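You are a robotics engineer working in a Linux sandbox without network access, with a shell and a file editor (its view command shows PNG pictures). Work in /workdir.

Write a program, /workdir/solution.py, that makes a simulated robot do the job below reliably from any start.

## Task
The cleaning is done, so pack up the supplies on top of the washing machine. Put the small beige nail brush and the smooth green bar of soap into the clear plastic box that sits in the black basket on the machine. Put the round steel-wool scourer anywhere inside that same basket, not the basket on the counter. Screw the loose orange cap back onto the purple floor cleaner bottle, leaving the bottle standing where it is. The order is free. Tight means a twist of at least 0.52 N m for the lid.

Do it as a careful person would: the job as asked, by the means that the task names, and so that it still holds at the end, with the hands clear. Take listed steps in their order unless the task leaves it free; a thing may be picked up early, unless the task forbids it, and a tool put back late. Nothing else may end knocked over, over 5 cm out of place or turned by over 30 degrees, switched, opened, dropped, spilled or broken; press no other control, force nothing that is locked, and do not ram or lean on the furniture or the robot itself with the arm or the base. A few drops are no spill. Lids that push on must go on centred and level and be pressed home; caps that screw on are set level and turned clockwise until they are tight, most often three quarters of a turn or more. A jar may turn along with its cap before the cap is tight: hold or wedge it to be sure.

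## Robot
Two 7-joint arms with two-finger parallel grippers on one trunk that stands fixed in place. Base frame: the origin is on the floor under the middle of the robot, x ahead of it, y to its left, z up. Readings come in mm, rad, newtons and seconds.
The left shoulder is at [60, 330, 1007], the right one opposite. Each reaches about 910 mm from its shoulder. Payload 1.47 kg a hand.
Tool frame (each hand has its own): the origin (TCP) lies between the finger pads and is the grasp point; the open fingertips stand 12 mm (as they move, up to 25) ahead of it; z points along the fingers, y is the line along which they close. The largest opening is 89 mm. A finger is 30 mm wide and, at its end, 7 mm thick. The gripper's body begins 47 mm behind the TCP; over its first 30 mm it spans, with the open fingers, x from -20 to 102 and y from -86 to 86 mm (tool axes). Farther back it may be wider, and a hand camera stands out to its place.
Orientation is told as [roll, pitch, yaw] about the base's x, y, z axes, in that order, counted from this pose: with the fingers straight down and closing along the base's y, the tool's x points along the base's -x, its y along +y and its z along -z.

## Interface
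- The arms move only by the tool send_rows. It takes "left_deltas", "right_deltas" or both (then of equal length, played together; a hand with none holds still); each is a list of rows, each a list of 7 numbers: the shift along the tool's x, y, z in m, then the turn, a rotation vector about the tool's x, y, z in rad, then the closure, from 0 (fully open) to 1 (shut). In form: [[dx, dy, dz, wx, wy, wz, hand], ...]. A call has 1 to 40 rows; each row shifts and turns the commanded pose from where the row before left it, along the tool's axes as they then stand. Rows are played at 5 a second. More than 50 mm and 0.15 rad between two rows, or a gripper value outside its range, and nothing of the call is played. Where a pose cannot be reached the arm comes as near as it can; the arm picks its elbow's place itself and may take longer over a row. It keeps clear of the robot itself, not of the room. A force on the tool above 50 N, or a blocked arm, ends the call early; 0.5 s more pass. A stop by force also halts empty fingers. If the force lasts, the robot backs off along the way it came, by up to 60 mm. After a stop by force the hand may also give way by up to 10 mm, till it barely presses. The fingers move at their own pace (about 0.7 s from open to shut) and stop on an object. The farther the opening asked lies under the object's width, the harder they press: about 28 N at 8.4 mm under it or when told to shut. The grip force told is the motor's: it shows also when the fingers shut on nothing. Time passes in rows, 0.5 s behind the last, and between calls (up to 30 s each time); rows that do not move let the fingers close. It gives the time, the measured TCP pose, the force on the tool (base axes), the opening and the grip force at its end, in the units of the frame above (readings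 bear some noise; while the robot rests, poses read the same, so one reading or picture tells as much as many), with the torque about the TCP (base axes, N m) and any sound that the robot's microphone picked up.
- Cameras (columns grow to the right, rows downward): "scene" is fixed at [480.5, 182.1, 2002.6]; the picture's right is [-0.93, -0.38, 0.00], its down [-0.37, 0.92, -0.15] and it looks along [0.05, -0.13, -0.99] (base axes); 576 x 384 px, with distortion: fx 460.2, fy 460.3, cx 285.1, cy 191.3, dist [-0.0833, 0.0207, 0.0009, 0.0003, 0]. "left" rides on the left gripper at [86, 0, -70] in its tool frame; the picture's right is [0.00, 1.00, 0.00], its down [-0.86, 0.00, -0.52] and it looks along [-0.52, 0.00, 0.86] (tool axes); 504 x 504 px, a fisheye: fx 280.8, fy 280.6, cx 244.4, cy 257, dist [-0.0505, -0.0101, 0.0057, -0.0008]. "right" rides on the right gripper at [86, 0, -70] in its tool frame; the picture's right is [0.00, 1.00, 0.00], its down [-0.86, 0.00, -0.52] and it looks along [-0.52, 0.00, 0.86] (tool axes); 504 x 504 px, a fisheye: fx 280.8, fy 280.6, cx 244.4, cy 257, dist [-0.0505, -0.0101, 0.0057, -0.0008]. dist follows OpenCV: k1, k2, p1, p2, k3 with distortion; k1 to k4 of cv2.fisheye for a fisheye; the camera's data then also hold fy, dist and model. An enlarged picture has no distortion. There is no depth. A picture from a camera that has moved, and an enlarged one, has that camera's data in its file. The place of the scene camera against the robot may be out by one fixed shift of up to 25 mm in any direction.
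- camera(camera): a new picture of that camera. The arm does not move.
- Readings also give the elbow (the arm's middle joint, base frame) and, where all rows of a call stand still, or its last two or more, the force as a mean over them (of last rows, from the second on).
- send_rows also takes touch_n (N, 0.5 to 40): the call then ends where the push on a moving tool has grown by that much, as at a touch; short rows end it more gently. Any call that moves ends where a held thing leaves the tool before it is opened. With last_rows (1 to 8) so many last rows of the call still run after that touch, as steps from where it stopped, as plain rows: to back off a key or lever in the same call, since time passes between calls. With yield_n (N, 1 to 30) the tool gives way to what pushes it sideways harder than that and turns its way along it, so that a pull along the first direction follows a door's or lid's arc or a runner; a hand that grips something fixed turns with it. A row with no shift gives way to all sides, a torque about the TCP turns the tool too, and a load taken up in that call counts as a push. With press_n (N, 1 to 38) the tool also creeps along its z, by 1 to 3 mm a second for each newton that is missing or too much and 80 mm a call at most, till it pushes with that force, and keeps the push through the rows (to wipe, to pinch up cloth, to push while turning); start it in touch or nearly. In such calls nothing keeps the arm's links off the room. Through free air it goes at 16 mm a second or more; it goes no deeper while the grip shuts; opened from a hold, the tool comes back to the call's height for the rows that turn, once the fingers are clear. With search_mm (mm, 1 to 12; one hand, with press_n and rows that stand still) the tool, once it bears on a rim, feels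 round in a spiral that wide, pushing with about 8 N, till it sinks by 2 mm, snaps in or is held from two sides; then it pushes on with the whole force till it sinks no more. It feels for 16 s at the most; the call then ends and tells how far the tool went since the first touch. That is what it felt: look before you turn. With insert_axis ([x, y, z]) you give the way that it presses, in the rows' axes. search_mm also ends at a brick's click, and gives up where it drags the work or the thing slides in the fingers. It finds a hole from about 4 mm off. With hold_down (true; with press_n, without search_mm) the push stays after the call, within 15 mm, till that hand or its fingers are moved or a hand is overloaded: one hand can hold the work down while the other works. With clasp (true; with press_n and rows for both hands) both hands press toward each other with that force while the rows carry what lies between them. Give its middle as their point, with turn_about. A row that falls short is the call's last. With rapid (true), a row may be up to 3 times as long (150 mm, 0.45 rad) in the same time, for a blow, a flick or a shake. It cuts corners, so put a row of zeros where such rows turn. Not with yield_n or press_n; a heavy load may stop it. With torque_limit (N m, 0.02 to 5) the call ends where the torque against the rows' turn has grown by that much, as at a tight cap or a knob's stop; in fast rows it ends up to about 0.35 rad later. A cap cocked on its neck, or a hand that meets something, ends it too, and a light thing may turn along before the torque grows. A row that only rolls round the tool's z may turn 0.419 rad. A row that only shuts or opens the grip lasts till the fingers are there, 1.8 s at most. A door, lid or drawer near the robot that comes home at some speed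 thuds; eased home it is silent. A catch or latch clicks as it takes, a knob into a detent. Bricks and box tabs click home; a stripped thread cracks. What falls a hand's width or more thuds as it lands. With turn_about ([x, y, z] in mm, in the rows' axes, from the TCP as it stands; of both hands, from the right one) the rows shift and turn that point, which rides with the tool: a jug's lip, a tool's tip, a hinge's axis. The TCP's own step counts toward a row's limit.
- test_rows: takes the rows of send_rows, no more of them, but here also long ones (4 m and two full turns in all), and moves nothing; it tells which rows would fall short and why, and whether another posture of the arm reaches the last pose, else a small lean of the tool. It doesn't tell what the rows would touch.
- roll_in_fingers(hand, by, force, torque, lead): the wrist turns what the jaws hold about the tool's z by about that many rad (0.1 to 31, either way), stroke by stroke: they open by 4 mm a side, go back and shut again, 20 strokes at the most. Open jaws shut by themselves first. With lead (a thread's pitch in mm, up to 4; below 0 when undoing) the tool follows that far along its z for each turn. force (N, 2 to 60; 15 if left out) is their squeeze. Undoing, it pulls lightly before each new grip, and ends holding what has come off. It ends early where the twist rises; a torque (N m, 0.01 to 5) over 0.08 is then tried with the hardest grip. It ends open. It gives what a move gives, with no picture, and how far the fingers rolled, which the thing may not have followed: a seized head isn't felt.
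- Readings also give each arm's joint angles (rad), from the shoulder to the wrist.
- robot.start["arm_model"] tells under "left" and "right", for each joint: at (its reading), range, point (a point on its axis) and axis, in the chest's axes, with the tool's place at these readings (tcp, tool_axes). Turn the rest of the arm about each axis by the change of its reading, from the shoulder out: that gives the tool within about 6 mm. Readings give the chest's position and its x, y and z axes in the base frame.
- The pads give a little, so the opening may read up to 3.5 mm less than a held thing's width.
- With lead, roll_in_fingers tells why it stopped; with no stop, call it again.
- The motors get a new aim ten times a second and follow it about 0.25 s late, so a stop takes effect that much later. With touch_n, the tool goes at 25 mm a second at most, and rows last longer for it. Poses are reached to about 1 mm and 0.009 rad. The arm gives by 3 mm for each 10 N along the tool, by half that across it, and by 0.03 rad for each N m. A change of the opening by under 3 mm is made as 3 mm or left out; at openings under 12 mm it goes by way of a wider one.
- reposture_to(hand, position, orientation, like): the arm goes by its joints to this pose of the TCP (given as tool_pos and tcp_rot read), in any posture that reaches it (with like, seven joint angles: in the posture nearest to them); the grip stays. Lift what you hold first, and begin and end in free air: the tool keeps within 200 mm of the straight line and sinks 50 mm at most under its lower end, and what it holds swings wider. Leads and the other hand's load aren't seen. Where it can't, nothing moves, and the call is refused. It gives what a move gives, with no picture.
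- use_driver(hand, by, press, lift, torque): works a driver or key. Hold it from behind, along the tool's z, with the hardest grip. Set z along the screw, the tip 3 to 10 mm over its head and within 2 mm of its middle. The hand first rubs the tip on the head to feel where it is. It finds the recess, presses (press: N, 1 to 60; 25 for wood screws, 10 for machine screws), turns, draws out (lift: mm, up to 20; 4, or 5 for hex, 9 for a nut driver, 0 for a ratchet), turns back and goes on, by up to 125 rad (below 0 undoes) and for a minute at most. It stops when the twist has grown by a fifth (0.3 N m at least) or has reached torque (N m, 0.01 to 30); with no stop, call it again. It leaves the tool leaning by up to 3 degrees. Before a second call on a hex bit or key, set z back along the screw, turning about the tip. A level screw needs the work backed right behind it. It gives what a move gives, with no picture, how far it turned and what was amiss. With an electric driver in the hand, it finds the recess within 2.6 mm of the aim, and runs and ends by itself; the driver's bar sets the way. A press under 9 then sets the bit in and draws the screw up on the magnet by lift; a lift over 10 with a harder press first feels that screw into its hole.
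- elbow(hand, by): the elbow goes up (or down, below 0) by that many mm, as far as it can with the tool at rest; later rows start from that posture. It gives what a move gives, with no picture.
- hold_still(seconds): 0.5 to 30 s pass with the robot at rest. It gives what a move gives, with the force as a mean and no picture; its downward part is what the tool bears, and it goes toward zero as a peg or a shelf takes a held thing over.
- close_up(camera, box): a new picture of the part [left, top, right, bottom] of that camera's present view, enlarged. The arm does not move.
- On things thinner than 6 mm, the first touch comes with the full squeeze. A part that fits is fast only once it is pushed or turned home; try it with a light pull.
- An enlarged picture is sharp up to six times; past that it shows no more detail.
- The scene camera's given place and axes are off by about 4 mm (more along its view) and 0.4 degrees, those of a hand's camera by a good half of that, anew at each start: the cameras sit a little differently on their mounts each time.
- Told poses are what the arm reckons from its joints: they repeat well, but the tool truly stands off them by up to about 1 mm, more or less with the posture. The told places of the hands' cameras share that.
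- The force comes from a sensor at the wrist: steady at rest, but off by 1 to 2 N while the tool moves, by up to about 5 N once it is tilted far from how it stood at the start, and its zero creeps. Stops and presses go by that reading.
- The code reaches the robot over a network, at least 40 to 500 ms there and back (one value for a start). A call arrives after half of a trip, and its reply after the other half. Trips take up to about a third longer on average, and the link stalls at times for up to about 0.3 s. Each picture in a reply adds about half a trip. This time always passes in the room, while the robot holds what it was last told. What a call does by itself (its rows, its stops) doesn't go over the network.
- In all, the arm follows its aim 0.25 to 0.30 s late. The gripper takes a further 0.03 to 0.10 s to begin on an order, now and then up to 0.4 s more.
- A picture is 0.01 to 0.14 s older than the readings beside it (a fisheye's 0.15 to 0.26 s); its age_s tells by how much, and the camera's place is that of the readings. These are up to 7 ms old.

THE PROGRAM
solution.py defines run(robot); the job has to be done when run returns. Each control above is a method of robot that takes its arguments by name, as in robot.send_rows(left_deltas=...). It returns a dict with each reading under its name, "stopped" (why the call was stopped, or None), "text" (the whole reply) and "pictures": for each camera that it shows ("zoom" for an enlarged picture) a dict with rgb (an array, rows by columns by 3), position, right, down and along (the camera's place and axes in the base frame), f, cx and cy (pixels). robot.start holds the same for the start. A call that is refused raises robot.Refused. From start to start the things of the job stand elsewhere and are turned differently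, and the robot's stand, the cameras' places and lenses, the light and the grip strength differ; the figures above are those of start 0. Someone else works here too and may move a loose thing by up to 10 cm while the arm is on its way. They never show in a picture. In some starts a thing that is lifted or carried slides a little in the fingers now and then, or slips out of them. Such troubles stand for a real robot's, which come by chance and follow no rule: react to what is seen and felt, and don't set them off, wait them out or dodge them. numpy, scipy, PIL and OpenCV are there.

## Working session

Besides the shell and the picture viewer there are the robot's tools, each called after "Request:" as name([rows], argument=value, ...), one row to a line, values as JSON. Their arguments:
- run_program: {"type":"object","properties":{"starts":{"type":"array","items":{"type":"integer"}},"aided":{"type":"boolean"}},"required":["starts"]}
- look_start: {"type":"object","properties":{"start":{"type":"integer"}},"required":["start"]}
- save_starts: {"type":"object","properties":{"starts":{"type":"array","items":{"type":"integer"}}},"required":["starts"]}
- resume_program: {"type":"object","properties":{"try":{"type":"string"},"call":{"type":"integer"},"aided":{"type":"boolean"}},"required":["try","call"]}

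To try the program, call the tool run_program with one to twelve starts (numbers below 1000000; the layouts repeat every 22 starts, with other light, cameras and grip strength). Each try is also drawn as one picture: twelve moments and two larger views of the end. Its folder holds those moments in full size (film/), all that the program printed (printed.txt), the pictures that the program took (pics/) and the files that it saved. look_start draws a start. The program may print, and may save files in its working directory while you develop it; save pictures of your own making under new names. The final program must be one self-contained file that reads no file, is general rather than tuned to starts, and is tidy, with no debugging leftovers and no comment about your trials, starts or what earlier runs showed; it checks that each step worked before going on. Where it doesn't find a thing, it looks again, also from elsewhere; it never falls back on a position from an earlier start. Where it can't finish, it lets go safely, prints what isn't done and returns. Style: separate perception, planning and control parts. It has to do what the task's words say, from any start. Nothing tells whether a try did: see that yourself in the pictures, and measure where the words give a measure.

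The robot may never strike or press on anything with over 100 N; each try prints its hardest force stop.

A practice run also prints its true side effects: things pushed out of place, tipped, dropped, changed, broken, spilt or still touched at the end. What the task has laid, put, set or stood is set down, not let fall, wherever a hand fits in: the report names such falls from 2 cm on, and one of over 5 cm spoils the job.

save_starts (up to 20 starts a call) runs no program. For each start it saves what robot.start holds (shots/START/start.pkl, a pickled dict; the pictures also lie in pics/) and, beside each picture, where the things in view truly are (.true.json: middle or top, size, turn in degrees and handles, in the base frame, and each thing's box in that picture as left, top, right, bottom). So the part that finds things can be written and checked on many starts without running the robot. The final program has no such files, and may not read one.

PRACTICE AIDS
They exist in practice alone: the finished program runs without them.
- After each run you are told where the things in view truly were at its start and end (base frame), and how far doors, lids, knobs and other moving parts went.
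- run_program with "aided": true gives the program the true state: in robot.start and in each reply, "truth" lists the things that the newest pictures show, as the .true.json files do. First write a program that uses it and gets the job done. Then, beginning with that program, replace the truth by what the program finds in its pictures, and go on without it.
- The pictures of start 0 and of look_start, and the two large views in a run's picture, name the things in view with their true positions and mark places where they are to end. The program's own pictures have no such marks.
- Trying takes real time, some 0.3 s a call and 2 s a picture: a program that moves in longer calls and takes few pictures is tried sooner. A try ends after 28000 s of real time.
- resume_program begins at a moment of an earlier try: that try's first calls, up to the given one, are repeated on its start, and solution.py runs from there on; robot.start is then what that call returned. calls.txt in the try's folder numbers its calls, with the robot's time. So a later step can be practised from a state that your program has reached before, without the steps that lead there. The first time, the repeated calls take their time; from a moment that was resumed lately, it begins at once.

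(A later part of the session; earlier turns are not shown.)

```bash
cd /workdir && cat src/a_head.py src/b_things.py src/c_geometry.py src/d1_view.py
```

```text
"""Pack up the cleaning supplies on the washing machine and cap the floor cleaner.

Parts: what is known of the things, geometry, perception, planning, control, and the job itself.
Lengths are in mm, angles in rad, forces in N, and everything is in the robot's base frame.
"""
import itertools
from dataclasses import dataclass, field, replace

import cv2
import numpy as np
from scipy import ndimage
from scipy.spatial.transform import Rotation

HANDS = ("left", "right")
OTHER = {"left": "right", "right": "left"}
CAMERAS = ("scene", *HANDS)


class Trouble(Exception):
    """A step did not go as planned."""


class Refusal(Trouble):
    """The robot would not make a move."""


class NoWay(Trouble):
    """No free way was found for a move."""


# ======================================================================================
# What the things are like
# ======================================================================================

TOP_Z = 850.0                          # height of the machine's top
MACHINE_HALF = (280.0, 297.0)          # half its depth (front to back) and half its width
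BACK_GAP, SIDE_GAP = 45.0, 170.0       # room between it and the walls behind it and to its left
COUNTER_GAP, COUNTER_Z = 90.0, 1130.0  # room to its right, and the height of the clutter there
LID_HANDLE = (-152.0, 0.0, 40.0, 105.0, 9.0)   # middle (u, v), half sizes and height of the lid's raised handle

BOX_FLOOR_Z, BOX_RIM_Z = 858.0, 920.0
BOX_FLOOR_HALF, BOX_RIM_HALF, BOX_CORNER = (84.5, 49.5), (94.5, 59.5), 20.0
BASKET_FLOOR_Z, BASKET_RIM_Z = 855.0, 996.0
BASKET_FLOOR_HALF, BASKET_RIM_HALF, BASKET_CORNER = (138.0, 102.0), (156.0, 120.0), 58.0
BASKET_HANDLE_REACH = 191.0
BOX_OFFSET = 24.0                      # the cloth leaves the box this far off the basket's middle
CLOTH_HALF_LENGTH, CLOTH_BULGE = 120.0, 8.0

NECK_Z = 1098.0
MOUTH_HEIGHT, MOUTH_RADIUS = 234.5, 16.5
# height above the machine, half-width and half-thickness of the bottle
BOTTLE_PROFILE = np.array([(0, 46.2, 27.7), (8, 47.7, 28), (80, 50, 29), (120, 50.6, 29.7), (145, 50, 30.5), (165, 47, 29.2),
                           (185, 38.8, 26), (205, 27.5, 21.3), (222, 16.5, 16.5), (MOUTH_HEIGHT, 16, 16)])


@dataclass(frozen=True)
class Shape:
    """A small thing as it lies: a slab with rounded corners."""
    length: float
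    width: float
    height: float
    corner: float
    grip_height: float     # where the pads are to press on it
    tip_height: float      # how far over its underside the fingertips stay
    profile: tuple = ()    # heights on its coloured part, each with how far the side is set in there

    @property
    def round(self):
        return self.length == self.width


SHAPES = {"soap": Shape(87, 56.6, 30, 22.5, 15, 6, ((0, 10), (2, 5), (7, 1.5), (15, 0), (23, 1.5), (28, 5), (30, 10))),
          "brush": Shape(95, 36, 34, 12, 22, 11, ((18, 1), (20, 0), (31, 0), (34, 3))),
          "cap": Shape(38.8, 38.8, 24, 19.4, 14, 6, ((0, 0), (22, 0), (23.4, 0.6), (24, 2))),
          "scourer": Shape(74, 74, 35, 37, 17, 7)}


# ======================================================================================
# Geometry
# ======================================================================================

X, Y, Z = np.eye(3)
FINGERS_DOWN = np.diag([-1.0, 1.0, -1.0])


def turn(axis, angle):
    """Rotation matrices about one unit axis, for an angle or an array of angles."""
    k = np.cross(np.eye(3), axis)
    angle = np.asarray(angle, float)[..., None, None]
    return np.eye(3) + np.sin(angle) * k + (1 - np.cos(angle)) * (k @ k)


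def tool_axes(yaw, pitch=0.0, roll=0.0):
    """Tool orientation over a thing whose length lies along yaw: pitched about the closing line, then rolled."""
    return turn(Z, yaw) @ turn(X, roll) @ turn(Y, pitch) @ FINGERS_DOWN


def roll_pitch_yaw(axes):
    """A tool orientation as the robot tells it."""
    spin = axes @ FINGERS_DOWN
    yaw = np.arctan2(spin[1, 0], spin[0, 0])
    rest = turn(Z, -yaw) @ spin
    return [float(np.arctan2(-rest[1, 2], rest[1, 1])), float(np.arctan2(-rest[2, 0], rest[0, 0])), float(yaw)]


def rotation_between(start, end):
    """Rotation vector(s), in base axes, that take one orientation to another."""
    return Rotation.from_matrix(end @ np.swapaxes(start, -1, -2)).as_rotvec()


def wrap(angle, period=2 * np.pi):
    return (angle + period / 2) % period - period / 2


def unit(vector):
    return vector / np.linalg.norm(vector, axis=-1, keepdims=True)


def outline_distance(u, v, half_u, half_v, corner):
    """Signed distance from a rounded rectangle's outline; below zero inside."""
    du, dv = np.abs(u) - half_u + corner, np.abs(v) - half_v + corner
    return np.hypot(np.maximum(du, 0), np.maximum(dv, 0)) + np.minimum(np.maximum(du, dv), 0) - corner


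def outline(half_u, half_v, corner, spacing):
    """Evenly spaced points on a rounded rectangle, and its outward normals there."""
    angles = np.concatenate([np.linspace(k, k + 1, 12) for k in range(4)]) * np.pi / 2
    signs = np.repeat([(1, 1), (-1, 1), (-1, -1), (1, -1)], 12, axis=0)
    normals = np.stack([np.cos(angles), np.sin(angles)], 1)
    dense = np.hstack([signs * (half_u - corner, half_v - corner) + corner * normals, normals])
    dense = np.vstack([dense, dense[:1]])
    along = np.r_[0, np.cumsum(np.linalg.norm(np.diff(dense[:, :2], axis=0), axis=1) + 1e-9)]
    at = np.linspace(0, along[-1], int(np.ceil(along[-1] / spacing)), endpoint=False)
    even = np.stack([np.interp(at, along, column) for column in dense.T], 1)
    return even[:, :2], unit(even[:, 2:])


@dataclass(frozen=True)
class Place:
    """Where something stands, seen from above, and the height of what it stands on."""
    x: float
    y: float
    yaw: float = 0.0
    z: float = TOP_Z

    @property
    def xy(self):
        return np.array([self.x, self.y])

    def local(self, points):
        """Coordinates of points along and across this place's direction."""
        dx, dy = points[..., 0] - self.x, points[..., 1] - self.y
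        c, s = np.cos(self.yaw), np.sin(self.yaw)
        return c * dx + s * dy, c * dy - s * dx

    def point(self, u, v, z):
        """Base-frame point(s) at u along and v across this place's direction, at height z."""
        c, s = np.cos(self.yaw), np.sin(self.yaw)
        return np.stack(np.broadcast_arrays(self.x + c * u - s * v, self.y + s * u + c * v, z), -1).astype(float)

    def shifted(self, u, v, yaw=0.0, z=None):
        x, y, _ = self.point(u, v, 0.0)
        return Place(float(x), float(y), self.yaw + yaw, self.z if z is None else z)


def place_of(position, axes, z):
    """The place of something whose length lies along the first of its axes."""
    return Place(float(position[0]), float(position[1]), float(np.arctan2(axes[1, 0], axes[0, 0])), z)


def apart(one, other):
    """How far two places are apart, seen from above."""
    return float(np.linalg.norm(one.xy - other.xy))


def twist(old, new):
    """The least turn from one place to another for something that looks the same from both ends."""
    return float(wrap(new.yaw - old.yaw, np.pi))


def moved_with(pose, old, new):
    """A pose (position, axes) that has gone along with something from its old place to its new one."""
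    spin = turn(Z, twist(old, new))
    return new.point(0, 0, 0) + spin @ (pose[0] - old.point(0, 0, 0)), spin @ pose[1]


# ======================================================================================
# Perception: pictures, top views and contours
# ======================================================================================

class View:
    """One picture with its camera. Colour is told as tone, redness and blueness, all of them logarithms."""

    def __init__(self, picture, shift=(0.0, 0.0, 0.0), tint=(0.0, 0.0)):
        self.axes = Rotation.from_matrix(np.array([picture["right"], picture["down"], picture["along"]], float)).as_matrix()
        self.eye = np.array(picture["position"], float) + shift @ self.axes
        self.focal = np.array([picture["f"], picture.get("fy", picture["f"])], float)
        self.middle = np.array([picture["cx"], picture["cy"]], float)
        self.model, self.dist = picture.get("model"), picture.get("dist")
        rgb = np.asarray(picture["rgb"], np.float32) + 4
        self.size = np.array(rgb.shape[1::-1])
        self.tone = np.log(rgb.mean(2))
        logs = np.log(cv2.GaussianBlur(rgb, (0, 0), 0.8))
        self.redness = logs[..., 0] - logs[..., 1] - np.float32(tint[0])
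        self.blueness = logs[..., 2] - logs[..., 1] - np.float32(tint[1])
        self.colour = np.dstack([0.5 * self.tone, 2 * self.redness, 0.6 * self.blueness])

    def project(self, points):
        """Pixel (column, row) of base-frame points."""
        local = (points - self.eye) @ self.axes.T
        flat = local[..., :2] / np.maximum(local[..., 2:], 1e-3)
        radius = np.linalg.norm(flat, axis=-1, keepdims=True) + 1e-9
        if self.model == "fisheye":
            angle = np.arctan(radius)
            flat = flat / radius * angle * np.polyval([*self.dist[::-1], 1], angle ** 2)
        elif self.model:
            k1, k2, p1, p2, k3 = self.dist
            squared = np.minimum(radius, 1.2) ** 2
            flat = flat * (np.polyval([k3, k2, k1, 1], squared) + 2 * flat @ [[p2], [p1]]) + squared * (p2, p1)
        return flat * self.focal + self.middle

    def margin(self, points):
        """How far inside the picture points lie, in pixels."""
        pixels = self.project(points)
        inside = np.minimum(pixels, self.size - 1 - pixels).min(-1)
        if self.model == "fisheye":
            inside = np.minimum(inside, 0.56 * self.size[0] - np.linalg.norm(pixels - self.middle, axis=-1))
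        return inside

    def scale(self, point):
        """Pixels for each mm at a point."""
        across = np.cross(unit(point - self.eye), self.axes[:2])
        return float(np.linalg.norm(self.project(point + across) - self.project(point), axis=1).mean())


def sample(image, pixels):
    """An image's values at pixels (rows, columns, 2)."""
    pixels = np.clip(pixels, -10, 5000).astype(np.float32)
    return cv2.remap(image, pixels[..., 0], pixels[..., 1], cv2.INTER_LINEAR, borderMode=cv2.BORDER_REPLICATE)


class TopView:
    """A square of the level plane at height z round a place, as a picture shows it, in cells."""

    def __init__(self, view, place, half, z, cell):
        self.view, self.place, self.cell = view, place, cell
        self.u, self.v = grid(half, cell)
        self.points = place.point(self.u, self.v, z)
        self.pixels, self.seen = view.project(self.points), view.margin(self.points) > 0

    def of(self, image):
        blur = 0.4 * self.cell * self.view.scale(self.points[len(self.u) // 2, len(self.u) // 2])
        return sample(cv2.GaussianBlur(image, (0, 0), min(blur, 8)) if blur > 0.6 else image, self.pixels)

    def smooth(self, values, width):
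        return cv2.GaussianBlur(values, (0, 0), width / self.cell)

    def match(self, values, pattern):
        """How well a pattern fits the values with its middle at each cell."""
        return cv2.filter2D(np.float32(values * self.seen), -1, np.float32(pattern), borderType=cv2.BORDER_CONSTANT)

    def scan(self, layers, patterns, half, yaws):
        """The best fit at each cell of patterns(u, v), one for each layer, turned by any of the yaws; and that yaw."""
        u, v = grid(half, self.cell)
        turned = (patterns(*Place(0, 0, yaw).local(np.stack([u, v], -1))) for yaw in yaws)
        scores = np.array([sum(map(self.match, layers, pattern)) for pattern in turned])
        return scores.max(0), np.asarray(yaws)[scores.argmax(0)]

    def peaks(self, score, yaw, spacing, count=1):
        """The best cells as (score, place), each at least so far from the others."""
        score, yaw, found = score.copy(), np.broadcast_to(yaw, score.shape), []
        while len(found) < count and score.max() > 0:
            at = np.unravel_index(score.argmax(), score.shape)
            distance = np.hypot(self.u - self.u[at], self.v - self.v[at])
            weight = np.maximum(score - 0.9 * score[at], 0) * (distance < 3 * self.cell)
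            u, v = (np.average(axis, weights=weight) for axis in (self.u, self.v))
            found.append((float(score[at]), self.place.shifted(u, v, yaw[at])))
            score[distance < spacing] = 0
        return found


def grid(half, cell):
    steps = np.arange(-(half // cell), half // cell + 1) * cell
    return np.meshgrid(steps, steps, indexing="ij")


def band(distance, start, end):
    """Weights that add up to one over the cells whose distance lies between start and end."""
    weights = np.clip(np.minimum(distance - start, end - distance) / 3 + 0.5, 0, 1)
    return weights / weights.sum()


def ramp(values, zero, one):
    return np.clip((values - zero) / (one - zero), 0, 1)


def contour_marks(view, image, model, values, spread, reach, line):
    """Where an image has an edge (or a bright line) near the outline of a convex model.

    For spots all round the outline: how each moves outward with the model's values, how far out
    the edge lies, both in mm, and how clear it is, from 0 to 1.
    """
    nudges = 0.01 * np.vstack([np.zeros(len(spread)), np.diag(spread)])
    points = np.array([model(values + nudge) for nudge in nudges])
    middle = points[0].mean(0)
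    frame = np.linalg.svd([middle - view.eye])[2]
    local = (points[0] - view.eye) @ frame.T
    flat = 1000 * local[:, 1:] / local[:, :1]
    hull = cv2.convexHull(np.float32(flat), returnPoints=False)[:, 0]
    hull = np.r_[hull, hull[0]]
    along = np.r_[0, np.cumsum(np.linalg.norm(np.diff(flat[hull], axis=0), axis=1))]
    side, share = np.divmod(np.interp(np.linspace(0, along[-1], 100, endpoint=False), along, np.arange(len(hull))), 1)
    starts, ends = points[:, hull[side.astype(int)]], points[:, hull[side.astype(int) + 1]]
    spots = starts + share[:, None] * (ends - starts)
    normals = unit(np.cross(ends[0] - starts[0], spots[0] - view.eye))
    normals *= np.sign(((spots[0] - middle) * normals).sum(1, keepdims=True))
    motion = ((spots[1:] - spots[0]) * normals).sum(2).T / (0.01 * spread)

    pixel = 1 / view.scale(middle)
    step = max(reach / 16, 0.35 * pixel)
    width, count = max(round(max(0.2 * reach, 1.3 * pixel) / step), 2), max(int(reach / step), 4)
    offsets = step * np.arange(-count - 2 * width, count + 2 * width + 1)
    profile = sample(image, view.project(spots[0, :, None] + offsets[:, None] * normals[:, None]))
    profile = ndimage.gaussian_filter1d(profile, width / 2.5, axis=1)
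    if line:
        strength = profile[:, 2 * width:-2 * width] - np.maximum(profile[:, :-4 * width], profile[:, 4 * width:])
    else:
        strength = profile[:, width:-3 * width] - profile[:, 3 * width:-width]
        strength = np.linalg.norm(strength, axis=2) if strength.ndim == 3 else strength
    offsets = offsets[2 * width:-2 * width]
    best = (strength * (1 - 0.4 * (offsets / offsets[-1]) ** 2)).argmax(1)
    peak = strength[np.arange(len(best)), best]
    summit = np.maximum(strength - 0.7 * peak[:, None], 1e-6) * (np.abs(offsets - offsets[best, None]) < 2 * width * step)
    return motion, summit @ offsets / summit.sum(1), ramp(peak, 0.08, 0.4) * (view.margin(spots[0]) > 2), np.full(len(best), pixel)


def fit_contour(sights, model, guess, spread, reaches=(12, 6, 3, 2), line=False):
    """Fit a convex model's values to (view, image) pairs; also gives the share of its outline that is borne out."""
    guess, spread = np.array(guess, float), np.array(spread, float)
    values = guess.copy()
    for reach in reaches:
        marks = [contour_marks(view, image, model, values, spread, reach, line) for view, image in sights]
        motion, offset, clarity, pixel = map(np.concatenate, zip(*marks))
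        tolerance, change = 0.35 * reach + 0.5 * pixel, np.zeros(len(values))
        for looseness in (3, 2, 1.5, 1, 1):
            support = clarity / (1 + ((offset - motion @ change) / (looseness * tolerance)) ** 2) ** 2
            weighted = motion.T * support / (1 + pixel ** 2) / 4
            change = np.linalg.solve(weighted @ motion + np.diag(spread ** -2.0), weighted @ offset + (guess - values) / spread ** 2)
        values += change
    return values, float(support.mean())
```

```bash
cd /workdir && cat src/d2_find.py src/d3_eyes.py
```

```text
# ======================================================================================
# Perception: finding the machine and what stands on it
# ======================================================================================

# The fields of the machine's top in the order that they cover each other: from u to u, from v to v, tone and blueness.
TOP_FIELDS = ((-277, 280, -287, 308, 0.9, -0.4), (-179, 223, -222, 237, -0.7, -0.1), (118, 223, -222, 237, -0.5, 0.7),
              (223, 280, -222, 237, 0.6, 0.1), (-262, -180, -220, 222, 0.6, 0.1), (-179, -99, -205, 225, 0.1, 0.2),
              (-227, -192, -95, 52, -0.9, 0.1), (-179, -105, -95, 110, 1.2, 0.0), (-147, -115, -85, 100, -1.0, 0.4))


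def locate_machine(view, near, reach, yaws, cell):
    """The best fit of the fields of the machine's top within reach of a place: (score, place)."""
    top = TopView(view, near, reach + 400, TOP_Z + 2, cell)

    def detail(values):
        return np.clip(top.smooth(values, 0.8 * cell) - top.smooth(values, 6 * cell), -0.5, 0.5)

    def patterns(u, v):
        painted = np.zeros((2, *u.shape), np.float32)
        for u0, u1, v0, v1, *colour in TOP_FIELDS:
            cover = ramp(np.minimum(u - u0, u1 - u), -cell / 2, cell / 2) * ramp(np.minimum(v - v0, v1 - v), -cell / 2, cell / 2)
            painted += cover * (np.reshape(colour, (2, 1, 1)) - painted)
        details = np.array([detail(layer) for layer in painted])
        return details / (details ** 2).sum()

    score, yaw = top.scan([detail(top.of(view.tone)), detail(top.of(view.blueness))], patterns, 440, yaws)
    return top.peaks(score * (np.hypot(top.u, top.v) < reach), yaw, reach)[0]


def colour_cast(view, machine):
    """The redness and blueness that a camera shows for the white handle of the machine's lid."""
    bar = machine.point(*np.meshgrid(np.arange(-173, -155, 4), np.arange(-80, 100, 6)), TOP_Z + 7)
    tone, redness, blueness = (sample(layer, view.project(bar)) for layer in (view.tone, view.redness, view.blueness))
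    bright = tone >= np.percentile(tone, 65)
    return np.array([np.median(redness[bright]), np.median(blueness[bright])])


def likeness(view, name):
    """How much each pixel has the colour of a thing, from 0 to 1."""
    red, blue = view.redness, view.blueness
    if name == "soap":
        return ramp(np.minimum(-red, 0.05 - blue), 0.0, 0.25)
    if name == "bottle":
        return ramp(np.minimum(1.4 * red, blue), 0.05, 0.4)
    bright = ramp(view.tone - np.log(0.5 * np.exp(np.percentile(view.tone, 90)) + 60), -1.5, -0.9)
    if name == "cap":
        return ramp(np.minimum(2.2 * red, -blue), 0.35, 0.8) * bright
    return ramp(red + 0.3 * blue, -0.02, 0.11) * ramp(blue, -0.03, -0.2) * ramp(blue, -0.95, -0.7) * bright


def speckle(top):
    """How strongly the tone varies round each cell, and that variation's doubled direction as a complex number."""
    tone = top.of(top.view.tone)
    du, dv = np.gradient(tone - top.smooth(tone, 3 * top.cell))
    total, straight, slanted = (top.smooth(part, 2.2 * top.cell) for part in (du * du + dv * dv, du * du - dv * dv, 2 * du * dv))
    return total, straight + 1j * slanted


def grey_speckle(view):
    """How much each pixel looks like steel wool from afar: grey, not black, and speckled rather than striped."""
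    du, dv = np.gradient(cv2.GaussianBlur(view.tone, (0, 0), 0.7))
    total, straight, slanted = (cv2.GaussianBlur(part, (0, 0), 1.5) for part in (du * du + dv * dv, du * du - dv * dv, 2 * du * dv))
    speckled = ramp(np.sqrt(np.maximum(total - np.hypot(straight, slanted), 0)), 0.005, 0.03)
    tinted = np.hypot(cv2.GaussianBlur(view.redness, (0, 0), 1), 0.5 * cv2.GaussianBlur(view.blueness, (0, 0), 1))
    level = view.tone - np.percentile(view.tone, 90)
    return speckled * ramp(tinted, 0.14, 0.06) * ramp(cv2.GaussianBlur(level, (0, 0), 1.5), -2.0, -1.4)


def fit_scourer(view, guess, reach):
    """The middle from which the scourer's wires run out to all sides: (share of its ring that shows them, place)."""
    top = TopView(view, guess, reach + 40, guess.z + 29, max(0.5, 0.9 / view.scale(guess.point(0, 0, guess.z))))
    total, direction = speckle(top)
    direction /= total + 0.03 ** 2
    u, v = grid(38, top.cell)
    angle = np.arctan2(v, u)
    sectors = []
    for middle in np.arange(6) * np.pi / 3:
        weights = band(np.hypot(u, v), 12, 33) * (np.abs(wrap(angle - middle)) < np.pi / 6) * 6
        sectors.append(-top.match(direction.real, weights * np.cos(2 * angle)) - top.match(direction.imag, weights * np.sin(2 * angle)))
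    score = np.sort(sectors, 0)[:4].mean(0) * (np.hypot(top.u, top.v) < reach)
    return (top.peaks(score, 0.0, reach) or [(0.0, guess)])[0]


def skin(name):
    """Points on the coloured part of a thing, from the middle of its underside."""
    shape = SHAPES[name]
    rim, normals = outline(shape.length / 2, shape.width / 2, shape.corner, 3.0)
    return np.vstack([np.column_stack([rim - inset * normals, np.full(len(rim), height)]) for height, inset in shape.profile])


def bottle_skin(place):
    """Points on the bottle; its body is a little squarer than an ellipse."""
    angle = np.linspace(0, 2 * np.pi, 48, endpoint=False)
    height, half_u, half_v = BOTTLE_PROFILE.T[..., None]
    power = np.where(half_u > half_v, 0.8, 1.0)
    u, v = (half * np.sign(wave) * np.abs(wave) ** power for half, wave in ((half_u, np.cos(angle)), (half_v, np.sin(angle))))
    return place.point(u, v, place.z + height).reshape(-1, 3)


def past_bottle(view, bottle):
    """Which pixels the bottle, with its orange label, does not cover."""
    mask = np.ones(view.tone.shape, np.float32)
    if bottle is not None:
        points = bottle_skin(bottle)
        points = points[view.margin(points) > -60]
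        if len(points):
            cv2.fillConvexPoly(mask, cv2.convexHull(np.int32(view.project(points))), 0)
    return mask


def spot_thing(view, world, name, near, reach, count=1):
    """Where on the machine a picture has a thing's colour and shape, or the scourer's speckle: (score, place), best first."""
    shape = SHAPES[name]
    top = TopView(view, near, reach + 70, near.z + 0.7 * shape.height, 3.0)
    image = (grey_speckle(view) if name == "scourer" else likeness(view, name)) * past_bottle(view, world.bottle)

    def patterns(u, v):
        distance = outline_distance(u, v, shape.length / 2, shape.width / 2, shape.corner)
        return [band(distance, -99, -3) - 0.7 * band(distance, 6, 18)]

    score, yaw = top.scan([top.of(image)], patterns, 66, [0.0] if shape.round else np.arange(18) * np.pi / 18)
    inside = (world.top_gap(top.points * (1, 1, 0)) < 0) & (np.hypot(top.u, top.v) < reach)
    return top.peaks(score * inside, yaw, 55.0, count)


def fit_solid(view, name, model, guess, spread):
    """Fit a thing's pose by its colour, then by the sharpest edges: (share of its outline that has the colour's edge, values)."""
    values, share = fit_contour([(view, likeness(view, name))], model, guess, spread, (14, 7, 3))
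    return share, fit_contour([(view, view.colour)], model, values, spread, (2, 1.3))[0]


def fit_thing(view, name, guess):
    """Where a thing lies, near a guess: (share, place)."""
    points = skin(name)
    share, (x, y, _, yaw, *_) = fit_solid(
        view, name, lambda p: points @ (turn(Z, p[3]) @ turn(Y, p[4]) @ turn(X, p[5])).T + p[:3],
        (guess.x, guess.y, guess.z, guess.yaw, 0, 0), (15, 15, 3, 0.3, 0.06, 0.03))
    return share, Place(x, y, guess.yaw if SHAPES[name].round else yaw, guess.z)


def fit_held(view, grip, position, axes):
    """How a thing sits in the fingers of a tool at this pose: (share, grip)."""
    points = skin(grip.name)

    def slid(p):
        return replace(grip, foot=turn(Y, p[3]) @ grip.foot + p[:3], axes=turn(Y, p[3]) @ grip.axes)

    def model(p):
        return position + (slid(p).foot + points @ slid(p).axes.T) @ axes.T

    starts = [(0, 0, 0, 0), (0, 0, 0, 0.2), (0, 0, 0, -0.2), (0, 0, 0, 0.4), (0, 0, 0, -0.4), (14, 0, 0, 0), (-14, 0, 0, 0), (0, 0, 12, 0)]
    fits = [fit_solid(view, grip.name, model, start, (8, 3, 5, 0.06)) for start in starts]
    share, values = max(fits, key=lambda fit: fit[0] - 0.25 * abs(fit[1][3]) - 0.003 * np.linalg.norm(fit[1][:3]))
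    return share, slid(values)


def bright_lines(top):
    tone = top.of(top.view.tone)
    return ramp(tone - cv2.morphologyEx(tone, cv2.MORPH_OPEN, np.ones((5, 5))), 0.1, 0.7)


def darkness(top):
    """How dark it is round each cell, from 0 to 1, against the bright parts of the picture."""
    return ramp(top.smooth(top.of(top.view.tone), 7) - np.percentile(top.view.tone, 90), -0.8, -1.3)


def spot_box(view, near, reach, yaws, count):
    """Where a picture has a bright line on black that is shaped like the clear box's rim, best first."""
    top = TopView(view, near, reach + 130, BOX_RIM_Z, 3.0)

    def patterns(u, v):
        distance = outline_distance(u, v, *BOX_RIM_HALF, BOX_CORNER)
        return [band(distance, -4, 4) - band(np.abs(distance), 9, 20)]

    score, yaw = top.scan([bright_lines(top) * darkness(top)], patterns, 130, yaws)
    return [place for _, place in top.peaks(score * (np.hypot(top.u, top.v) < reach), yaw, 40, count)]


def fit_box(view, guess):
    """Where the box stands, near a guess: (share of its rim that shows as a bright line with black round it, place)."""
    rim, normals = outline(*BOX_RIM_HALF, BOX_CORNER, 4.0)
    (x, y, yaw, z), _ = fit_contour([(view, view.tone)], lambda p: Place(*p[:3]).point(*rim.T, p[3]),
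                                    (guess.x, guess.y, guess.yaw, BOX_RIM_Z), (15, 15, 0.2, 1.5), (14, 8, 5, 5), line=True)
    box = Place(x, y, yaw)
    across = box.point(*(rim + np.arange(-12, 25, 1.5)[:, None, None] * normals).transpose(2, 0, 1), z)
    tone = sample(view.tone, view.project(across))
    inner, line, outer = tone[:4].mean(0), tone[6:11].max(0), np.log(np.exp(tone[13:]).mean(0))
    shown = ramp(line - np.maximum(inner, outer), 0.1, 0.35) * ramp(outer - np.percentile(view.tone, 90), -1.1, -1.5)
    return float(np.mean(shown * (view.margin(across[8]) > 2))), box


def locate_basket(view, box):
    """The basket round the box, from above: dark up to its rim, with the striped cloth across one long side."""
    top = TopView(view, box, 290, BASKET_RIM_Z, 3.0)
    plain = cv2.medianBlur(top.of(view.tone), 5)
    edges = np.clip(plain - top.smooth(plain, 9), -0.2, 0.2) * 5
    cream = ramp(top.of(view.blueness), -0.05, -0.2) * ramp(top.of(view.redness), 0.12, 0.04)

    def patterns(u, v):
        distance = outline_distance(u, v, *BASKET_RIM_HALF, BASKET_CORNER) - 4
        cloth = (np.abs(u) < CLOTH_HALF_LENGTH - 15) & (v > 0)
        return [(band(distance, 0, 10) - band(distance, -10, 0)) * ~cloth, 8 * band(distance, -16, 4) * cloth]

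    found = []
    for side in (0, np.pi):
        score, yaw = top.scan([edges, bright_lines(top) * cream], patterns, 220, side + np.radians(np.arange(-12, 13, 4)))
        usual = box.shifted(0, 0, side).shifted(0, BOX_OFFSET)
        off = np.hypot(*usual.local(top.points))
        score = 1 + score - np.minimum(off / 50, 0.4) - 2 * np.abs(yaw - side)
        found += [(fit, usual if apart(place, usual) < 20 else place) for fit, place in top.peaks(score * (off < 60), yaw, 60)]
    return max(found, key=lambda peak: peak[0])[1]


def fit_bottle(views, guess, yaws=(0.0,), reaches=(12, 6, 4)):
    """Where the bottle stands, near a guess: (share, place)."""
    sights = [(view, likeness(view, "bottle")) for view in views]

    def model(p):
        points = bottle_skin(Place(*p[:3]))
        return points + np.outer(points[:, 2] - TOP_Z - 130, (p[3], p[4], 0))

    fits = [fit_contour(sights, model, (guess.x, guess.y, guess.yaw + yaw, 0, 0), (25, 25, 0.6, 0.015, 0.015), reaches) for yaw in yaws]
    values, share = max(fits, key=lambda fit: fit[1])
    return share, Place(*values[:3])


def locate_bottle(views, near, reach):
    """The place where all views show purple from the bottle's foot up to its neck: (share, place)."""
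    score = 0
    for view in views:
        purple = likeness(view, "bottle")
        for height, radius in ((8, 30), (160, 30), (222, 20)):
            top = TopView(view, near, reach + 40, TOP_Z + height, 5.0)
            score = score + top.match(top.of(purple), band(np.hypot(*grid(40, 5.0)), -9, radius))
    found = top.peaks(score * (np.hypot(top.u, top.v) < reach), 0.0, reach)
    return fit_bottle(views, found[0][1], np.arange(4) * np.pi / 4, (30, 20, 12, 6, 4)) if found else (0.0, near)


def fit_level(view, points):
    """How far something at a known height lies beside its model's points, by its sharpest edges: (share, shift)."""
    fits = [fit_contour([(view, view.colour)], lambda p: points + p, (u, v, 0), (8, 8, 0.5), (5, 3, 2, 1.3))
            for u, v in ((0, 0), (5, 0), (-5, 0), (0, 5), (0, -5))]
    shift, share = max(fits, key=lambda fit: fit[1] - 0.02 * np.linalg.norm(fit[0]))
    return share, shift * (1, 1, 0)


# ======================================================================================
# Perception: keeping track of the scene
# ======================================================================================

SURE = 1.3      # a thing that shows this many times as clearly as it must is not looked for any farther


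class Camera:
    """One camera with its latest whole view, and what has been learnt of its shift (in its own axes) and its tint."""

    def __init__(self, body, name):
        self.body, self.name = body, name
        self.shift, self.tint = np.zeros(3), np.zeros(2)
        self.view = View(body.readings["pictures"][name])

    def look(self):
        self.view = View(self.body.call("camera", camera=self.name)["pictures"][self.name], self.shift, self.tint)

    def close_up(self, point, radius):
        """An enlarged view of a ball round a point, or the whole view if the point is not well inside it."""
        if self.view.margin(point) < 12:
            return self.view
        middle, half = self.view.project(point), max(radius * self.view.scale(point), 32)
        box = np.clip([middle - half, middle + half], 0, self.view.size - 1).astype(int).ravel().tolist()
        return View(self.body.call("close_up", camera=self.name, box=box)["pictures"]["zoom"], self.shift, self.tint)

    def surer(self, known, seen):
        """The place to keep: the distant scene camera overrules what is known only where something has clearly moved."""
        unmoved = known is not None and apart(known, seen) < 14 and abs(twist(known, seen)) < 0.25
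        return known if self.name == "scene" and unmoved else seen


class Eyes:
    """Looks with the robot's cameras and keeps the world up to date."""

    def __init__(self, body):
        self.body = body
        self.cameras = {name: Camera(body, name) for name in CAMERAS}
        self.world = World(self.calibrate())

    def calibrate(self):
        """Find the machine, and by it each camera's tint and the scene camera's shift against the robot."""
        for camera in self.cameras.values():
            score, rough = locate_machine(camera.view, Place(550, 0), 550, np.radians(np.arange(-90, 91, 4)), 10.0)
            if score > 0.25:
                break
        else:
            raise Trouble("the washing machine is not to be seen")
        rough = locate_machine(camera.view, rough, 50, np.radians(np.arange(-3, 3.5, 0.5)), 4.0)[1]
        fits = {name: locate_machine(camera.view, rough, 50, [0.0], 4.0) for name, camera in self.cameras.items()}
        for name, camera in self.cameras.items():
            camera.tint = colour_cast(camera.view, fits[name][1])
        trust = [1e-4 if name == "scene" else max(score - 0.15, 0) for name, (score, _) in fits.items()]
        middle = np.average([place.xy for _, place in fits.values()], 0, trust)
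        scene = self.cameras["scene"]
        scene.shift = scene.view.axes[:, :2] @ (middle - fits["scene"][1].xy)
        return Place(*middle, rough.yaw)

    def nearest_cameras(self):
        middle = self.world.machine.point(0, 0, TOP_Z)
        return [*sorted(HANDS, key=lambda hand: np.linalg.norm(self.body.pose(hand)[0] - middle)), "scene"]

    def missing(self, names, cameras=None):
        """Look with the cameras in turn for all that is named, till it is found for sure; gives what none of them shows."""
        clarity = dict.fromkeys(names, 0.0)
        for camera in map(self.cameras.get, cameras or self.nearest_cameras()):
            doubtful = [name for name in names if clarity[name] < SURE]
            if doubtful:
                camera.look()
                clarity.update({name: self.find(camera, name, clarity[name]) for name in doubtful})
        return [name for name in names if not clarity[name]]

    def find(self, camera, name, to_beat=0.0):
        """Look for something in a camera's latest view; gives how clearly it has been seen so far, or zero."""
        if name in SHAPES:
            return self.find_thing(camera, name, to_beat)
        return SURE * (self.find_box(camera) if name == "box" else self.find_bottle(camera))

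    def find_box(self, camera):
        """The farther from its known place the box seems to be, the more of its rim has to show."""
        world, known = self.world, self.world.box
        searches = [(known, 130, np.arange(-32, 33, 4))] if known else []
        for near, reach, yaws in searches + [(world.machine, 330, np.arange(0, 180, 4))]:
            guesses = [known] * (near is known) + spot_box(camera.view, near, reach, np.radians(yaws), 4)
            share, box = max((fit_box(camera.view, guess) for guess in guesses), key=lambda fit: fit[0], default=(0.0, None))
            if share > (0.78 if near is not known else 0.55 if apart(known, box) > 25 else 0.35):
                if known:
                    world.move_box(camera.surer(known, box))
                else:
                    world.box, world.basket = box, locate_basket(camera.view, box)
                return True
        return False

    def find_bottle(self, camera):
        world, known = self.world, self.world.bottle
        fits = [fit_bottle([camera.view], known)] if known else []
        share, guess = max(fits + [locate_bottle([camera.view], world.machine, 400)], key=lambda fit: fit[0])
        if share > 0.2:
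            share, guess = fit_bottle([camera.close_up(guess.point(0, 0, TOP_Z + 130), 150)], guess, (0.0, 0.3, -0.3))
        if share > 0.35:
            world.bottle = camera.surer(known, guess)
        return share > 0.35 or (share > 0.25 and known is not None and apart(known, guess) < 15)

    def check_bottle(self):
        """Measure the bottle with both hands' cameras, which see it from two sides."""
        if not self.missing(["bottle"]):
            for hand in HANDS:
                self.cameras[hand].look()
            share, bottle = fit_bottle([self.cameras[hand].view for hand in HANDS], self.world.bottle, (0.0, 0.2, -0.2))
            if share > 0.28:
                self.world.bottle = bottle
                return
        raise Trouble("the bottle is no longer there")

    def find_thing(self, camera, name, to_beat):
        world, known, shape = self.world, self.world.things.get(name), SHAPES[name]
        count, least_score, least_share = (6, 0.0, 0.18) if name == "scourer" else (2, 0.35, 0.5)
        for near, reach in ([(known, 130)] if known else []) + [(world.machine, 400)]:
            guesses = [place for score, place in spot_thing(camera.view, world, name, near, reach, count) if score > least_score]
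            for guess in [known] * (name == "scourer" and near is known) + guesses:
                guess = guess if guess is known else replace(guess, z=world.support_z(guess.xy))
                view = camera.close_up(guess.point(0, 0, guess.z + shape.height / 2), shape.length / 2 + 32)
                if name == "scourer" and view.scale(guess.point(0, 0, guess.z)) < 0.9:
                    continue
                share, place = fit_scourer(view, guess, 30) if name == "scourer" else fit_thing(view, name, guess)
                if share / least_share > max(to_beat, 1) and not world.taken(name, place):
                    world.things[name], to_beat = camera.surer(known, place), share / least_share
                    if to_beat > SURE or (known and apart(known, place) < 25):
                        return to_beat
        return to_beat

    def check_grip(self, hand, grip):
        """How a thing now sits in the fingers, by the hand's latest view; as they centre it, it shows that camera's shift too."""
        if grip.name in ("scourer", "cap"):
            return grip
        camera = self.cameras[hand]
        share, seen = fit_held(camera.view, grip, *self.body.pose(hand))
        if share < 0.3:
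            return grip
        aside = np.clip(camera.shift[0] - seen.foot[1], -5, 5) - camera.shift[0]
        camera.shift[0] += aside
        camera.view.eye += aside * camera.view.axes[0]
        seen = replace(seen, foot=seen.foot * (1, 0, 1))
        slid = np.linalg.norm(seen.middle - grip.middle) > 2.5 or np.linalg.norm(rotation_between(grip.axes, seen.axes)) > 0.08
        return seen if slid else grip

    def aim_cap(self, hand, grip):
        """Where to bring the held cap; seeing it and the bottle's mouth in one view cancels that camera's own errors."""
        camera, (foot, axes) = self.cameras[hand], grip.thing_pose(*self.body.pose(hand))
        mouth = self.world.bottle.point(0, 0, TOP_Z + MOUTH_HEIGHT)
        rim = outline(MOUTH_RADIUS, MOUTH_RADIUS, MOUTH_RADIUS, 1.5)[0] @ np.eye(2, 3)
        camera.look()
        cap_share, cap_shift = fit_level(camera.close_up(foot + 12 * axes[:, 2], 40), foot + skin("cap") @ axes.T)
        mouth_share, mouth_shift = fit_level(camera.close_up(mouth, 40), mouth + rim)
        return (mouth + mouth_shift * (mouth_share > 0.3) - cap_shift * (cap_share > 0.3))[:2]

    def cap_on_neck(self, name):
        """Where a camera shows the cap on the bottle's neck, or None."""
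        camera, neck = self.cameras[name], replace(self.world.bottle, z=NECK_Z - CAP_SINK)
        camera.look()
        share, place = fit_thing(camera.close_up(neck.point(0, 0, neck.z + 12), 45), "cap", neck)
        return place if share > 0.45 and apart(place, neck) < 15 else None
```

```bash
cd /workdir && cat src/f1_control.py src/f2_skills.py
```

```text
# ======================================================================================
# Control: the robot's calls
# ======================================================================================

class Body:
    """The robot's controls, with its latest readings. A call that is stopped when no stop was looked for is a trouble."""

    def __init__(self, robot):
        self.robot = robot
        self.readings = dict(robot.start)
        self.arms = {hand: Arm(robot.start, hand) for hand in HANDS}
        self.closure = dict.fromkeys(HANDS, 0.0)

    def call(self, control, may_stop=False, **arguments):
        try:
            reply = getattr(self.robot, control)(**arguments)
        except self.robot.Refused as refusal:
            raise Refusal(f"{control} was refused: {refusal}") from None
        self.readings.update(reply)
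        if reply["stopped"] and not may_stop:
            raise Trouble(reply["stopped"])
        return reply

    def pose(self, hand):
        axes = Rotation.from_euler("xyz", self.readings[f"{hand}_tcp_rot"]).as_matrix() @ FINGERS_DOWN
        return np.array(self.readings[f"{hand}_tool_pos"], float), axes

    def joints(self, hand):
        return np.array(self.readings[f"{hand}_joint angles"], float)

    def width(self, hand):
        return float(self.readings[f"{hand}_gripper_width"])

    def squeezes(self, hand):
        return self.readings[f"{hand}_finger_force"] > 3

    def torque(self, hand):
        """The twist in N m with which something holds back a clockwise turn of the tool, seen from above."""
        return float(self.readings[f"{hand}_ft_torque"][2])

    def balls(self, hand):
        """Balls (centre, radius) that cover one arm and its gripper as they stand."""
        return self.arms[hand].cover(self.joints(hand), hand_balls(self.width(hand)))

    def send(self, hand, rows, **options):
        """Play rows; tells whether they were cut short."""
        for first in range(0, len(rows), 40):
            batch = [[float(value) for value in row] for row in rows[first:first + 40]]
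            if self.call("send_rows", **{f"{hand}_deltas": batch}, **options)["stopped"]:
                return True
        return False

    def glide(self, hand, stops, step=12.0, turn_step=0.08, **options):
        """Move the tool in straight lines through the given poses."""
        position, axes = self.pose(hand)
        rows = []
        for end, end_axes in stops:
            spin = axes.T @ rotation_between(axes, end_axes)
            count = int(np.ceil(max(np.linalg.norm(end - position) / step, np.linalg.norm(spin) / turn_step, 1)))
            for _ in range(count):
                rows.append([*(axes.T @ (end - position) / count / 1000), *(spin / count), self.closure[hand]])
                axes = axes @ Rotation.from_rotvec(spin / count).as_matrix()
            position = end
        return self.send(hand, rows, **options)

    def feel(self, hand, position, axes, step=3.0):
        """Move gently toward a pose till the tool touches something; gives how far short of the pose it is then."""
        touched = self.glide(hand, [(position, axes)], step, may_stop=True, touch_n=3)
        return float(np.linalg.norm(self.pose(hand)[0] - position)) if touched else 0.0

    def press_down(self, hand, **options):
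        down = self.pose(hand)[1].T @ -Z
        self.send(hand, [[0, 0, 0, 0, 0, 0, self.closure[hand]]] * 5, may_stop=True, press_n=8, insert_axis=down.tolist(), **options)

    def set_opening(self, hand, *widths, rise=0.0):
        """Go through the given openings, rising by so much on the way."""
        step = self.pose(hand)[1].T @ Z * rise / len(widths) / 1000
        closures = np.clip(1 - np.array(widths) / OPEN_WIDTH, 0, 1)
        self.closure[hand] = closures[-1]
        self.send(hand, [[*step, 0, 0, 0, closure] for closure in closures] + [[0, 0, 0, 0, 0, 0, closures[-1]]])

    def repose(self, hand, q, in_halves=True):
        """Go to a posture by the joints, if need be in two halves; tells whether the robot would."""
        position, axes = self.arms[hand].tool(q)
        try:
            self.call("reposture_to", hand=hand, position=position.tolist(), orientation=roll_pitch_yaw(axes), like=q.tolist())
        except Refusal:
            return in_halves and all(self.repose(hand, goal, False) for goal in ((self.joints(hand) + q) / 2, q))
        return True

    def roll(self, hand, angle, step, lead=0.0):
        """Roll the downward tool clockwise in steps, sinking by lead for each turn."""
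        count = max(int(np.ceil(abs(angle) / step)), 1)
        share = angle / count
        self.send(hand, [[0, 0, lead * share / (2000 * np.pi), 0, 0, share, self.closure[hand]]] * count)


# ======================================================================================
# Control: the hands' skills
# ======================================================================================

LOOKS = 4               # how often a way in is planned anew because a look shows a change
SQUEEZE = 12.0          # how far under a thing's width the opening is asked
BOTTLE_THICKNESS = 60.0
THREAD_PITCH, MOST_STROKES = 3.0, 8
# Twists in N m: over the first the cap binds, the second is aimed at, and the third will do where the fingers slip.
BINDING_TWIST, FULL_TWIST, LEAST_TWIST = 0.25, 0.75, 0.58
GRIP_STIFFNESS = 2.4    # N m for each rad by which the twist grows once the cap binds
MOST_WINDING = 0.8      # how far one grip turns on a cap that binds
LEAST_RUN = 1.5         # a cap that binds sooner than this sits cocked


class Hands:
    """What the arms can do. It knows what each hand holds, and the way out for a hand that has gone in among the things."""

    def __init__(self, body, eyes):
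        self.body, self.eyes, self.world = body, eyes, eyes.world
        self.grips, self.exits = {}, {}
        self.resting = set()
        self.cap_run = None     # how far the cap has been turned on the neck; None while it is not there

    def space(self, hand):
        return Space(self.world, self.body.arms[hand], self.body.balls(OTHER[hand]))

    def travel(self, hand, reaches):
        """Go through free air to the entry of the first reach that there is a way to, and give that reach."""
        body, grip, space = self.body, self.grips.get(hand), self.space(hand)
        if reaches and not grip and reaches[0].opening < body.width(hand) - 3:
            body.set_opening(hand, reaches[0].opening)
        balls = grip.balls() if grip else hand_balls(body.width(hand))
        entries = np.reshape([reach.entry for reach in reaches], (-1, 7))
        free = np.flatnonzero((space.arm_gap(entries, balls) > -4) & (space.hand_gap(*space.arm.tool(entries), balls) > 3)) if reaches else []
        for reach in (reaches[k] for k in (*free[:4], *free[4::len(free) // 8 + 1])):
            route = Router(space, body.joints(hand), reach.entry, balls, over_machine=bool(grip)).route()
            if route:
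                self.resting.discard(hand)
                if all(body.repose(hand, q) for q in route):
                    return reach
        raise NoWay(f"the {hand} arm finds no way")

    def rest(self, hand):
        if hand not in self.resting:
            self.travel(hand, plan_rests(self.space(hand)))
            self.resting.add(hand)

    def enter(self, hand, reach, aim, ignore):
        """Follow a reach up to its last leg; before each leg aim() looks and corrects its stops. Gives the last stop, or None."""
        entry = self.body.pose(hand)
        self.exits[hand] = (reach.opening, [entry])
        for leg in range(len(reach.stops)):
            stops = aim()
            balls = self.grips[hand].balls(RELEASE_PLAY) if hand in self.grips else hand_balls(reach.opening)
            if not can_follow(self.space(hand), reach, self.body.joints(hand), stops, balls, ignore):
                self.withdraw(hand)
                return None
            if hand not in self.grips and abs(self.body.width(hand) - reach.opening) > 3:
                self.body.set_opening(hand, reach.opening)
            self.exits[hand] = (reach.opening, stops[-2::-1] + [entry])
            self.body.glide(hand, stops[:-1])
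        return stops[-1]

    def withdraw(self, hand):
        """Come out the way the hand went in; a hand that is not to carry anything lets go first."""
        if hand in self.exits:
            opening, way = self.exits[hand]
            if hand not in self.grips:
                self.body.set_opening(hand, *np.linspace(self.body.width(hand), opening, 4)[1:])
            height = self.body.pose(hand)[0][2]
            self.body.glide(hand, [stop for stop in way[:-1] if stop[0][2] > height] + way[-1:])
            del self.exits[hand]

    def recover(self):
        """After a trouble: note what has been lost, and get the hands out from among the things, the last one in first."""
        self.body.call("hold_still", may_stop=True, seconds=1.0)
        self.grips = {hand: grip for hand, grip in self.grips.items() if self.body.squeezes(hand)}
        for hand in list(self.exits)[::-1]:
            self.withdraw(hand)

    def require_load(self, hand):
        if not self.body.squeezes(hand):
            raise Trouble(f"the {self.grips[hand].name} has slipped out of the fingers")

    def pick(self, hand, grip):
        name, body, world = grip.name, self.body, self.world

        def aim():
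            if name in self.eyes.missing([name] + ["bottle"] * (apart(planned, world.bottle) < 250), [hand]):
                del world.things[name]
                raise Trouble(f"the {name} is no longer there")
            return [moved_with(stop, planned, world.things[name]) for stop in reach.stops]

        for _ in range(LOOKS):
            planned = world.things[name]
            reach = self.travel(hand, plan_picks(self.space(hand), grip, body.joints(hand)))
            if goal := self.enter(hand, reach, aim, [name]):
                break
        else:
            raise Trouble(f"there is no room to take the {name}")
        short = body.feel(hand, *goal, step=5.0)
        if short > 11:
            raise Trouble(f"the fingers met something on their way down to the {name}")
        if short:
            body.glide(hand, [(goal[0] + (short + 2) * Z, goal[1])])
        width = SHAPES[name].width
        if name == "scourer":
            # it bulges in the grip: rising meanwhile keeps it from pressing on a button beneath
            body.set_opening(hand, width + 2)
            body.set_opening(hand, 68, 60, 52, 44, rise=6.0)
        else:
            body.set_opening(hand, width - SQUEEZE)
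        if not body.squeezes(hand) or body.width(hand) > width + 6:
            raise Trouble(f"the fingers did not get hold of the {name}")
        self.grips[hand] = grip
        del world.things[name]
        self.withdraw(hand)
        self.require_load(hand)

    def place(self, hand, find_spots):
        """Set the held thing down on one of the spots that find_spots(world, name) gives."""
        name, body, world, camera = self.grips[hand].name, self.body, self.world, self.eyes.cameras[hand]

        def aim():
            self.require_load(hand)
            camera.look()
            self.grips[hand] = self.eyes.check_grip(hand, self.grips[hand])
            if world.in_basket(spots[0, :2]) and not self.eyes.find(camera, "box") and body.pose(hand)[0][2] > BASKET_RIM_Z:
                raise Trouble("the box is no longer there")
            return [self.grips[hand].tool_poses(*moved_with(grip.thing_pose(*stop), box, world.box)) for stop in reach.stops]

        for _ in range(LOOKS):
            grip, box, spots = self.grips[hand], world.box, find_spots(world, name)
            task = self.space(hand), grip, spots, body.joints(hand)
            reach = self.travel(hand, plan_placings(*task) or plan_placings(*task, TILTS))
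            if goal := self.enter(hand, reach, aim, world.things_under(spots[0, 2])):
                break
        else:
            raise Trouble(f"there is no room to set the {name} down")
        short = body.feel(hand, goal[0] - 36 * Z, goal[1]) - 36
        self.require_load(hand)
        if short > 14:
            raise Trouble(f"the {name} met something on its way down")
        world.things[name] = place_of(*self.grips.pop(hand).thing_pose(*body.pose(hand)), spots[0, 2])
        self.withdraw(hand)

    def let_go(self, hand):
        """Where there is no way to a free spot: lower the held thing till it touches, and leave it there."""
        position, axes = self.body.pose(hand)
        self.exits[hand] = (SHAPES[self.grips[hand].name].width + RELEASE_PLAY, [(position, axes)])
        if not self.body.feel(hand, np.r_[position[:2], TOP_Z], axes):
            raise Trouble("there is nothing here to set a thing down on")
        del self.grips[hand]
        self.withdraw(hand)

    def hold_bottle(self, hand):
        """Bring a hand over the bottle's neck, and let the other one take hold of the bottle."""
        holder, body, world = OTHER[hand], self.body, self.world

        def aim():
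            self.eyes.check_bottle()
            return [moved_with(stop, planned, world.bottle) for stop in hold.stops]

        barred = []
        for _ in range(LOOKS + 1):
            self.rest(holder)
            planned = world.bottle
            pairs = plan_capping(world, self.grips.get(hand, Grip.planned("cap", 0.0)), body.arms[hand], body.arms[holder])
            hovers = dict.fromkeys(screwing for _, screwing, _ in pairs)
            hover = self.travel(hand, [hover for hover in hovers if all(joint_distance(hover.entry, q) > 0.3 for q in barred)])
            if self.eyes.missing(["bottle"], [hand, "scene", holder]):
                raise Trouble("the bottle is no longer there")
            if apart(planned, world.bottle) > 10 or abs(twist(planned, world.bottle)) > 0.2:
                continue
            try:
                hold = self.travel(holder, [hold for _, screwing, hold in pairs if screwing is hover])
            except NoWay:
                barred.append(hover.entry)
                continue
            if goal := self.enter(holder, hold, aim, []):
                break
        else:
            raise Trouble("there is no room to hold the bottle")
        if body.feel(holder, *goal, step=5.0) > 15:
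            raise Trouble("the fingers met something on their way to the bottle")
        body.set_opening(holder, BOTTLE_THICKNESS + 8)
        body.set_opening(holder, 0.0)
        if not body.squeezes(holder) or abs(body.width(holder) - BOTTLE_THICKNESS) > 8:
            raise Trouble("the fingers did not get hold of the bottle")
        self.exits[hand] = (hover.opening, [body.pose(hand)])

    def seat_cap(self, hand):
        """Set the held cap level on the neck, let it go there, and bring the fingers upright round it."""
        body, grip, (opening, (hover,)) = self.body, self.grips[hand], self.exits[hand]
        yaw = place_of(*grip.thing_pose(*hover), NECK_Z).yaw

        def seated():
            self.require_load(hand)
            return grip.thing_pose(*body.pose(hand))[0][2] < NECK_Z - CAP_SINK + 5

        for _ in range(2):
            self.require_load(hand)
            position, axes = grip.tool_poses(np.r_[self.eyes.aim_cap(hand, grip), NECK_Z + 8], turn(Z, yaw))
            body.glide(hand, [(position + 20 * Z, axes), (position, axes)])
            self.exits[hand] = (opening, [(position + 20 * Z, axes), hover])
            self.cap_run = 0.0
            body.feel(hand, position - (CAP_SINK + 16) * Z, axes)
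            for search in ({}, {"search_mm": 5}):
                if not seated():
                    body.press_down(hand, **search)
            if seated():
                break
            body.glide(hand, self.exits[hand][1])
        else:
            raise Trouble("the cap does not go onto the neck")
        x, y, _ = self.grips.pop(hand).thing_pose(*body.pose(hand))[0]
        body.set_opening(hand, opening)
        body.glide(hand, [(np.array([x, y, SCREWING_Z]), tool_axes(yaw))], step=4.0)

    def surround_cap(self, hand):
        """Bring the open fingers down round a cap that already sits on the neck."""
        body, cap = self.body, self.eyes.cap_on_neck(hand)
        if cap is None:
            self.cap_run = None
            raise Trouble("the cap is no longer on the bottle")
        axes = body.pose(hand)[1]
        body.set_opening(hand, SCREWING_OPENING)
        body.glide(hand, [(cap.point(0, 0, SCREWING_Z + 40), axes)])
        if body.feel(hand, cap.point(0, 0, SCREWING_Z), axes) > 3:
            raise Trouble("the fingers met something on their way round the cap")

    def wind(self, hand, aim):
        """Grip the cap and turn it for one stroke, in steps that cannot overshoot the twist aimed at; gives the angle and the twist."""
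        body, turned, bound, twist, stiffness = self.body, 0.0, 0.0, 0.0, GRIP_STIFFNESS
        idle, bottle_width = body.torque(hand), body.width(OTHER[hand])
        body.set_opening(hand, 0.0)
        if abs(body.width(hand) - SHAPES["cap"].width) > 3.5:
            if body.squeezes(hand):
                self.grips[hand] = Grip.planned("cap", 0.0)
            raise Trouble("the cap does not sit level on the neck")
        while twist < aim and turned < STROKE - 0.02 and bound < MOST_WINDING:
            angle = min((FULL_TWIST + 0.1 - max(twist, 0.0)) / stiffness, 0.12 + 2 * turned, STROKE - turned)
            body.roll(hand, angle, 0.08, THREAD_PITCH * (twist < BINDING_TWIST))
            before, twist = twist, body.torque(hand) - idle
            stiffness = max(stiffness, (twist - before) / angle)
            turned += angle
            bound += angle * (twist > BINDING_TWIST)
            self.cap_run += angle
            if abs(body.width(OTHER[hand]) - bottle_width) > 2.5:
                raise Trouble("the bottle turns in the fingers that hold it")
        return turned, twist

    def tighten_cap(self, hand):
        """Turn the cap, grip after grip, till it is tight, and give the twist; one that sits cocked is taken off again."""
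        body, (position, axes), near_misses = self.body, self.body.pose(hand), 0
        self.exits[hand] = (SCREWING_OPENING, [(position + (CAP_HOVER + CAP_SINK) * Z, axes)])
        body.roll(hand, -STROKE / 2, 0.14)
        for _ in range(MOST_STROKES):
            turned, twist = self.wind(hand, FULL_TWIST if self.cap_run > LEAST_RUN else 1.5 * BINDING_TWIST)
            if twist > 1.5 * BINDING_TWIST and self.cap_run <= LEAST_RUN:
                body.roll(hand, -turned, 0.08, THREAD_PITCH)
                self.grips[hand] = Grip.planned("cap", 0.0)
                raise Trouble("the cap sits cocked on the neck")
            body.set_opening(hand, SCREWING_OPENING)
            near_misses += twist > LEAST_TWIST
            if twist >= FULL_TWIST or near_misses > 1:
                body.roll(hand, STROKE / 2 - turned, 0.14)
                return twist
            body.roll(hand, -turned, 0.14)
        raise Trouble("the cap does not get tight")
```

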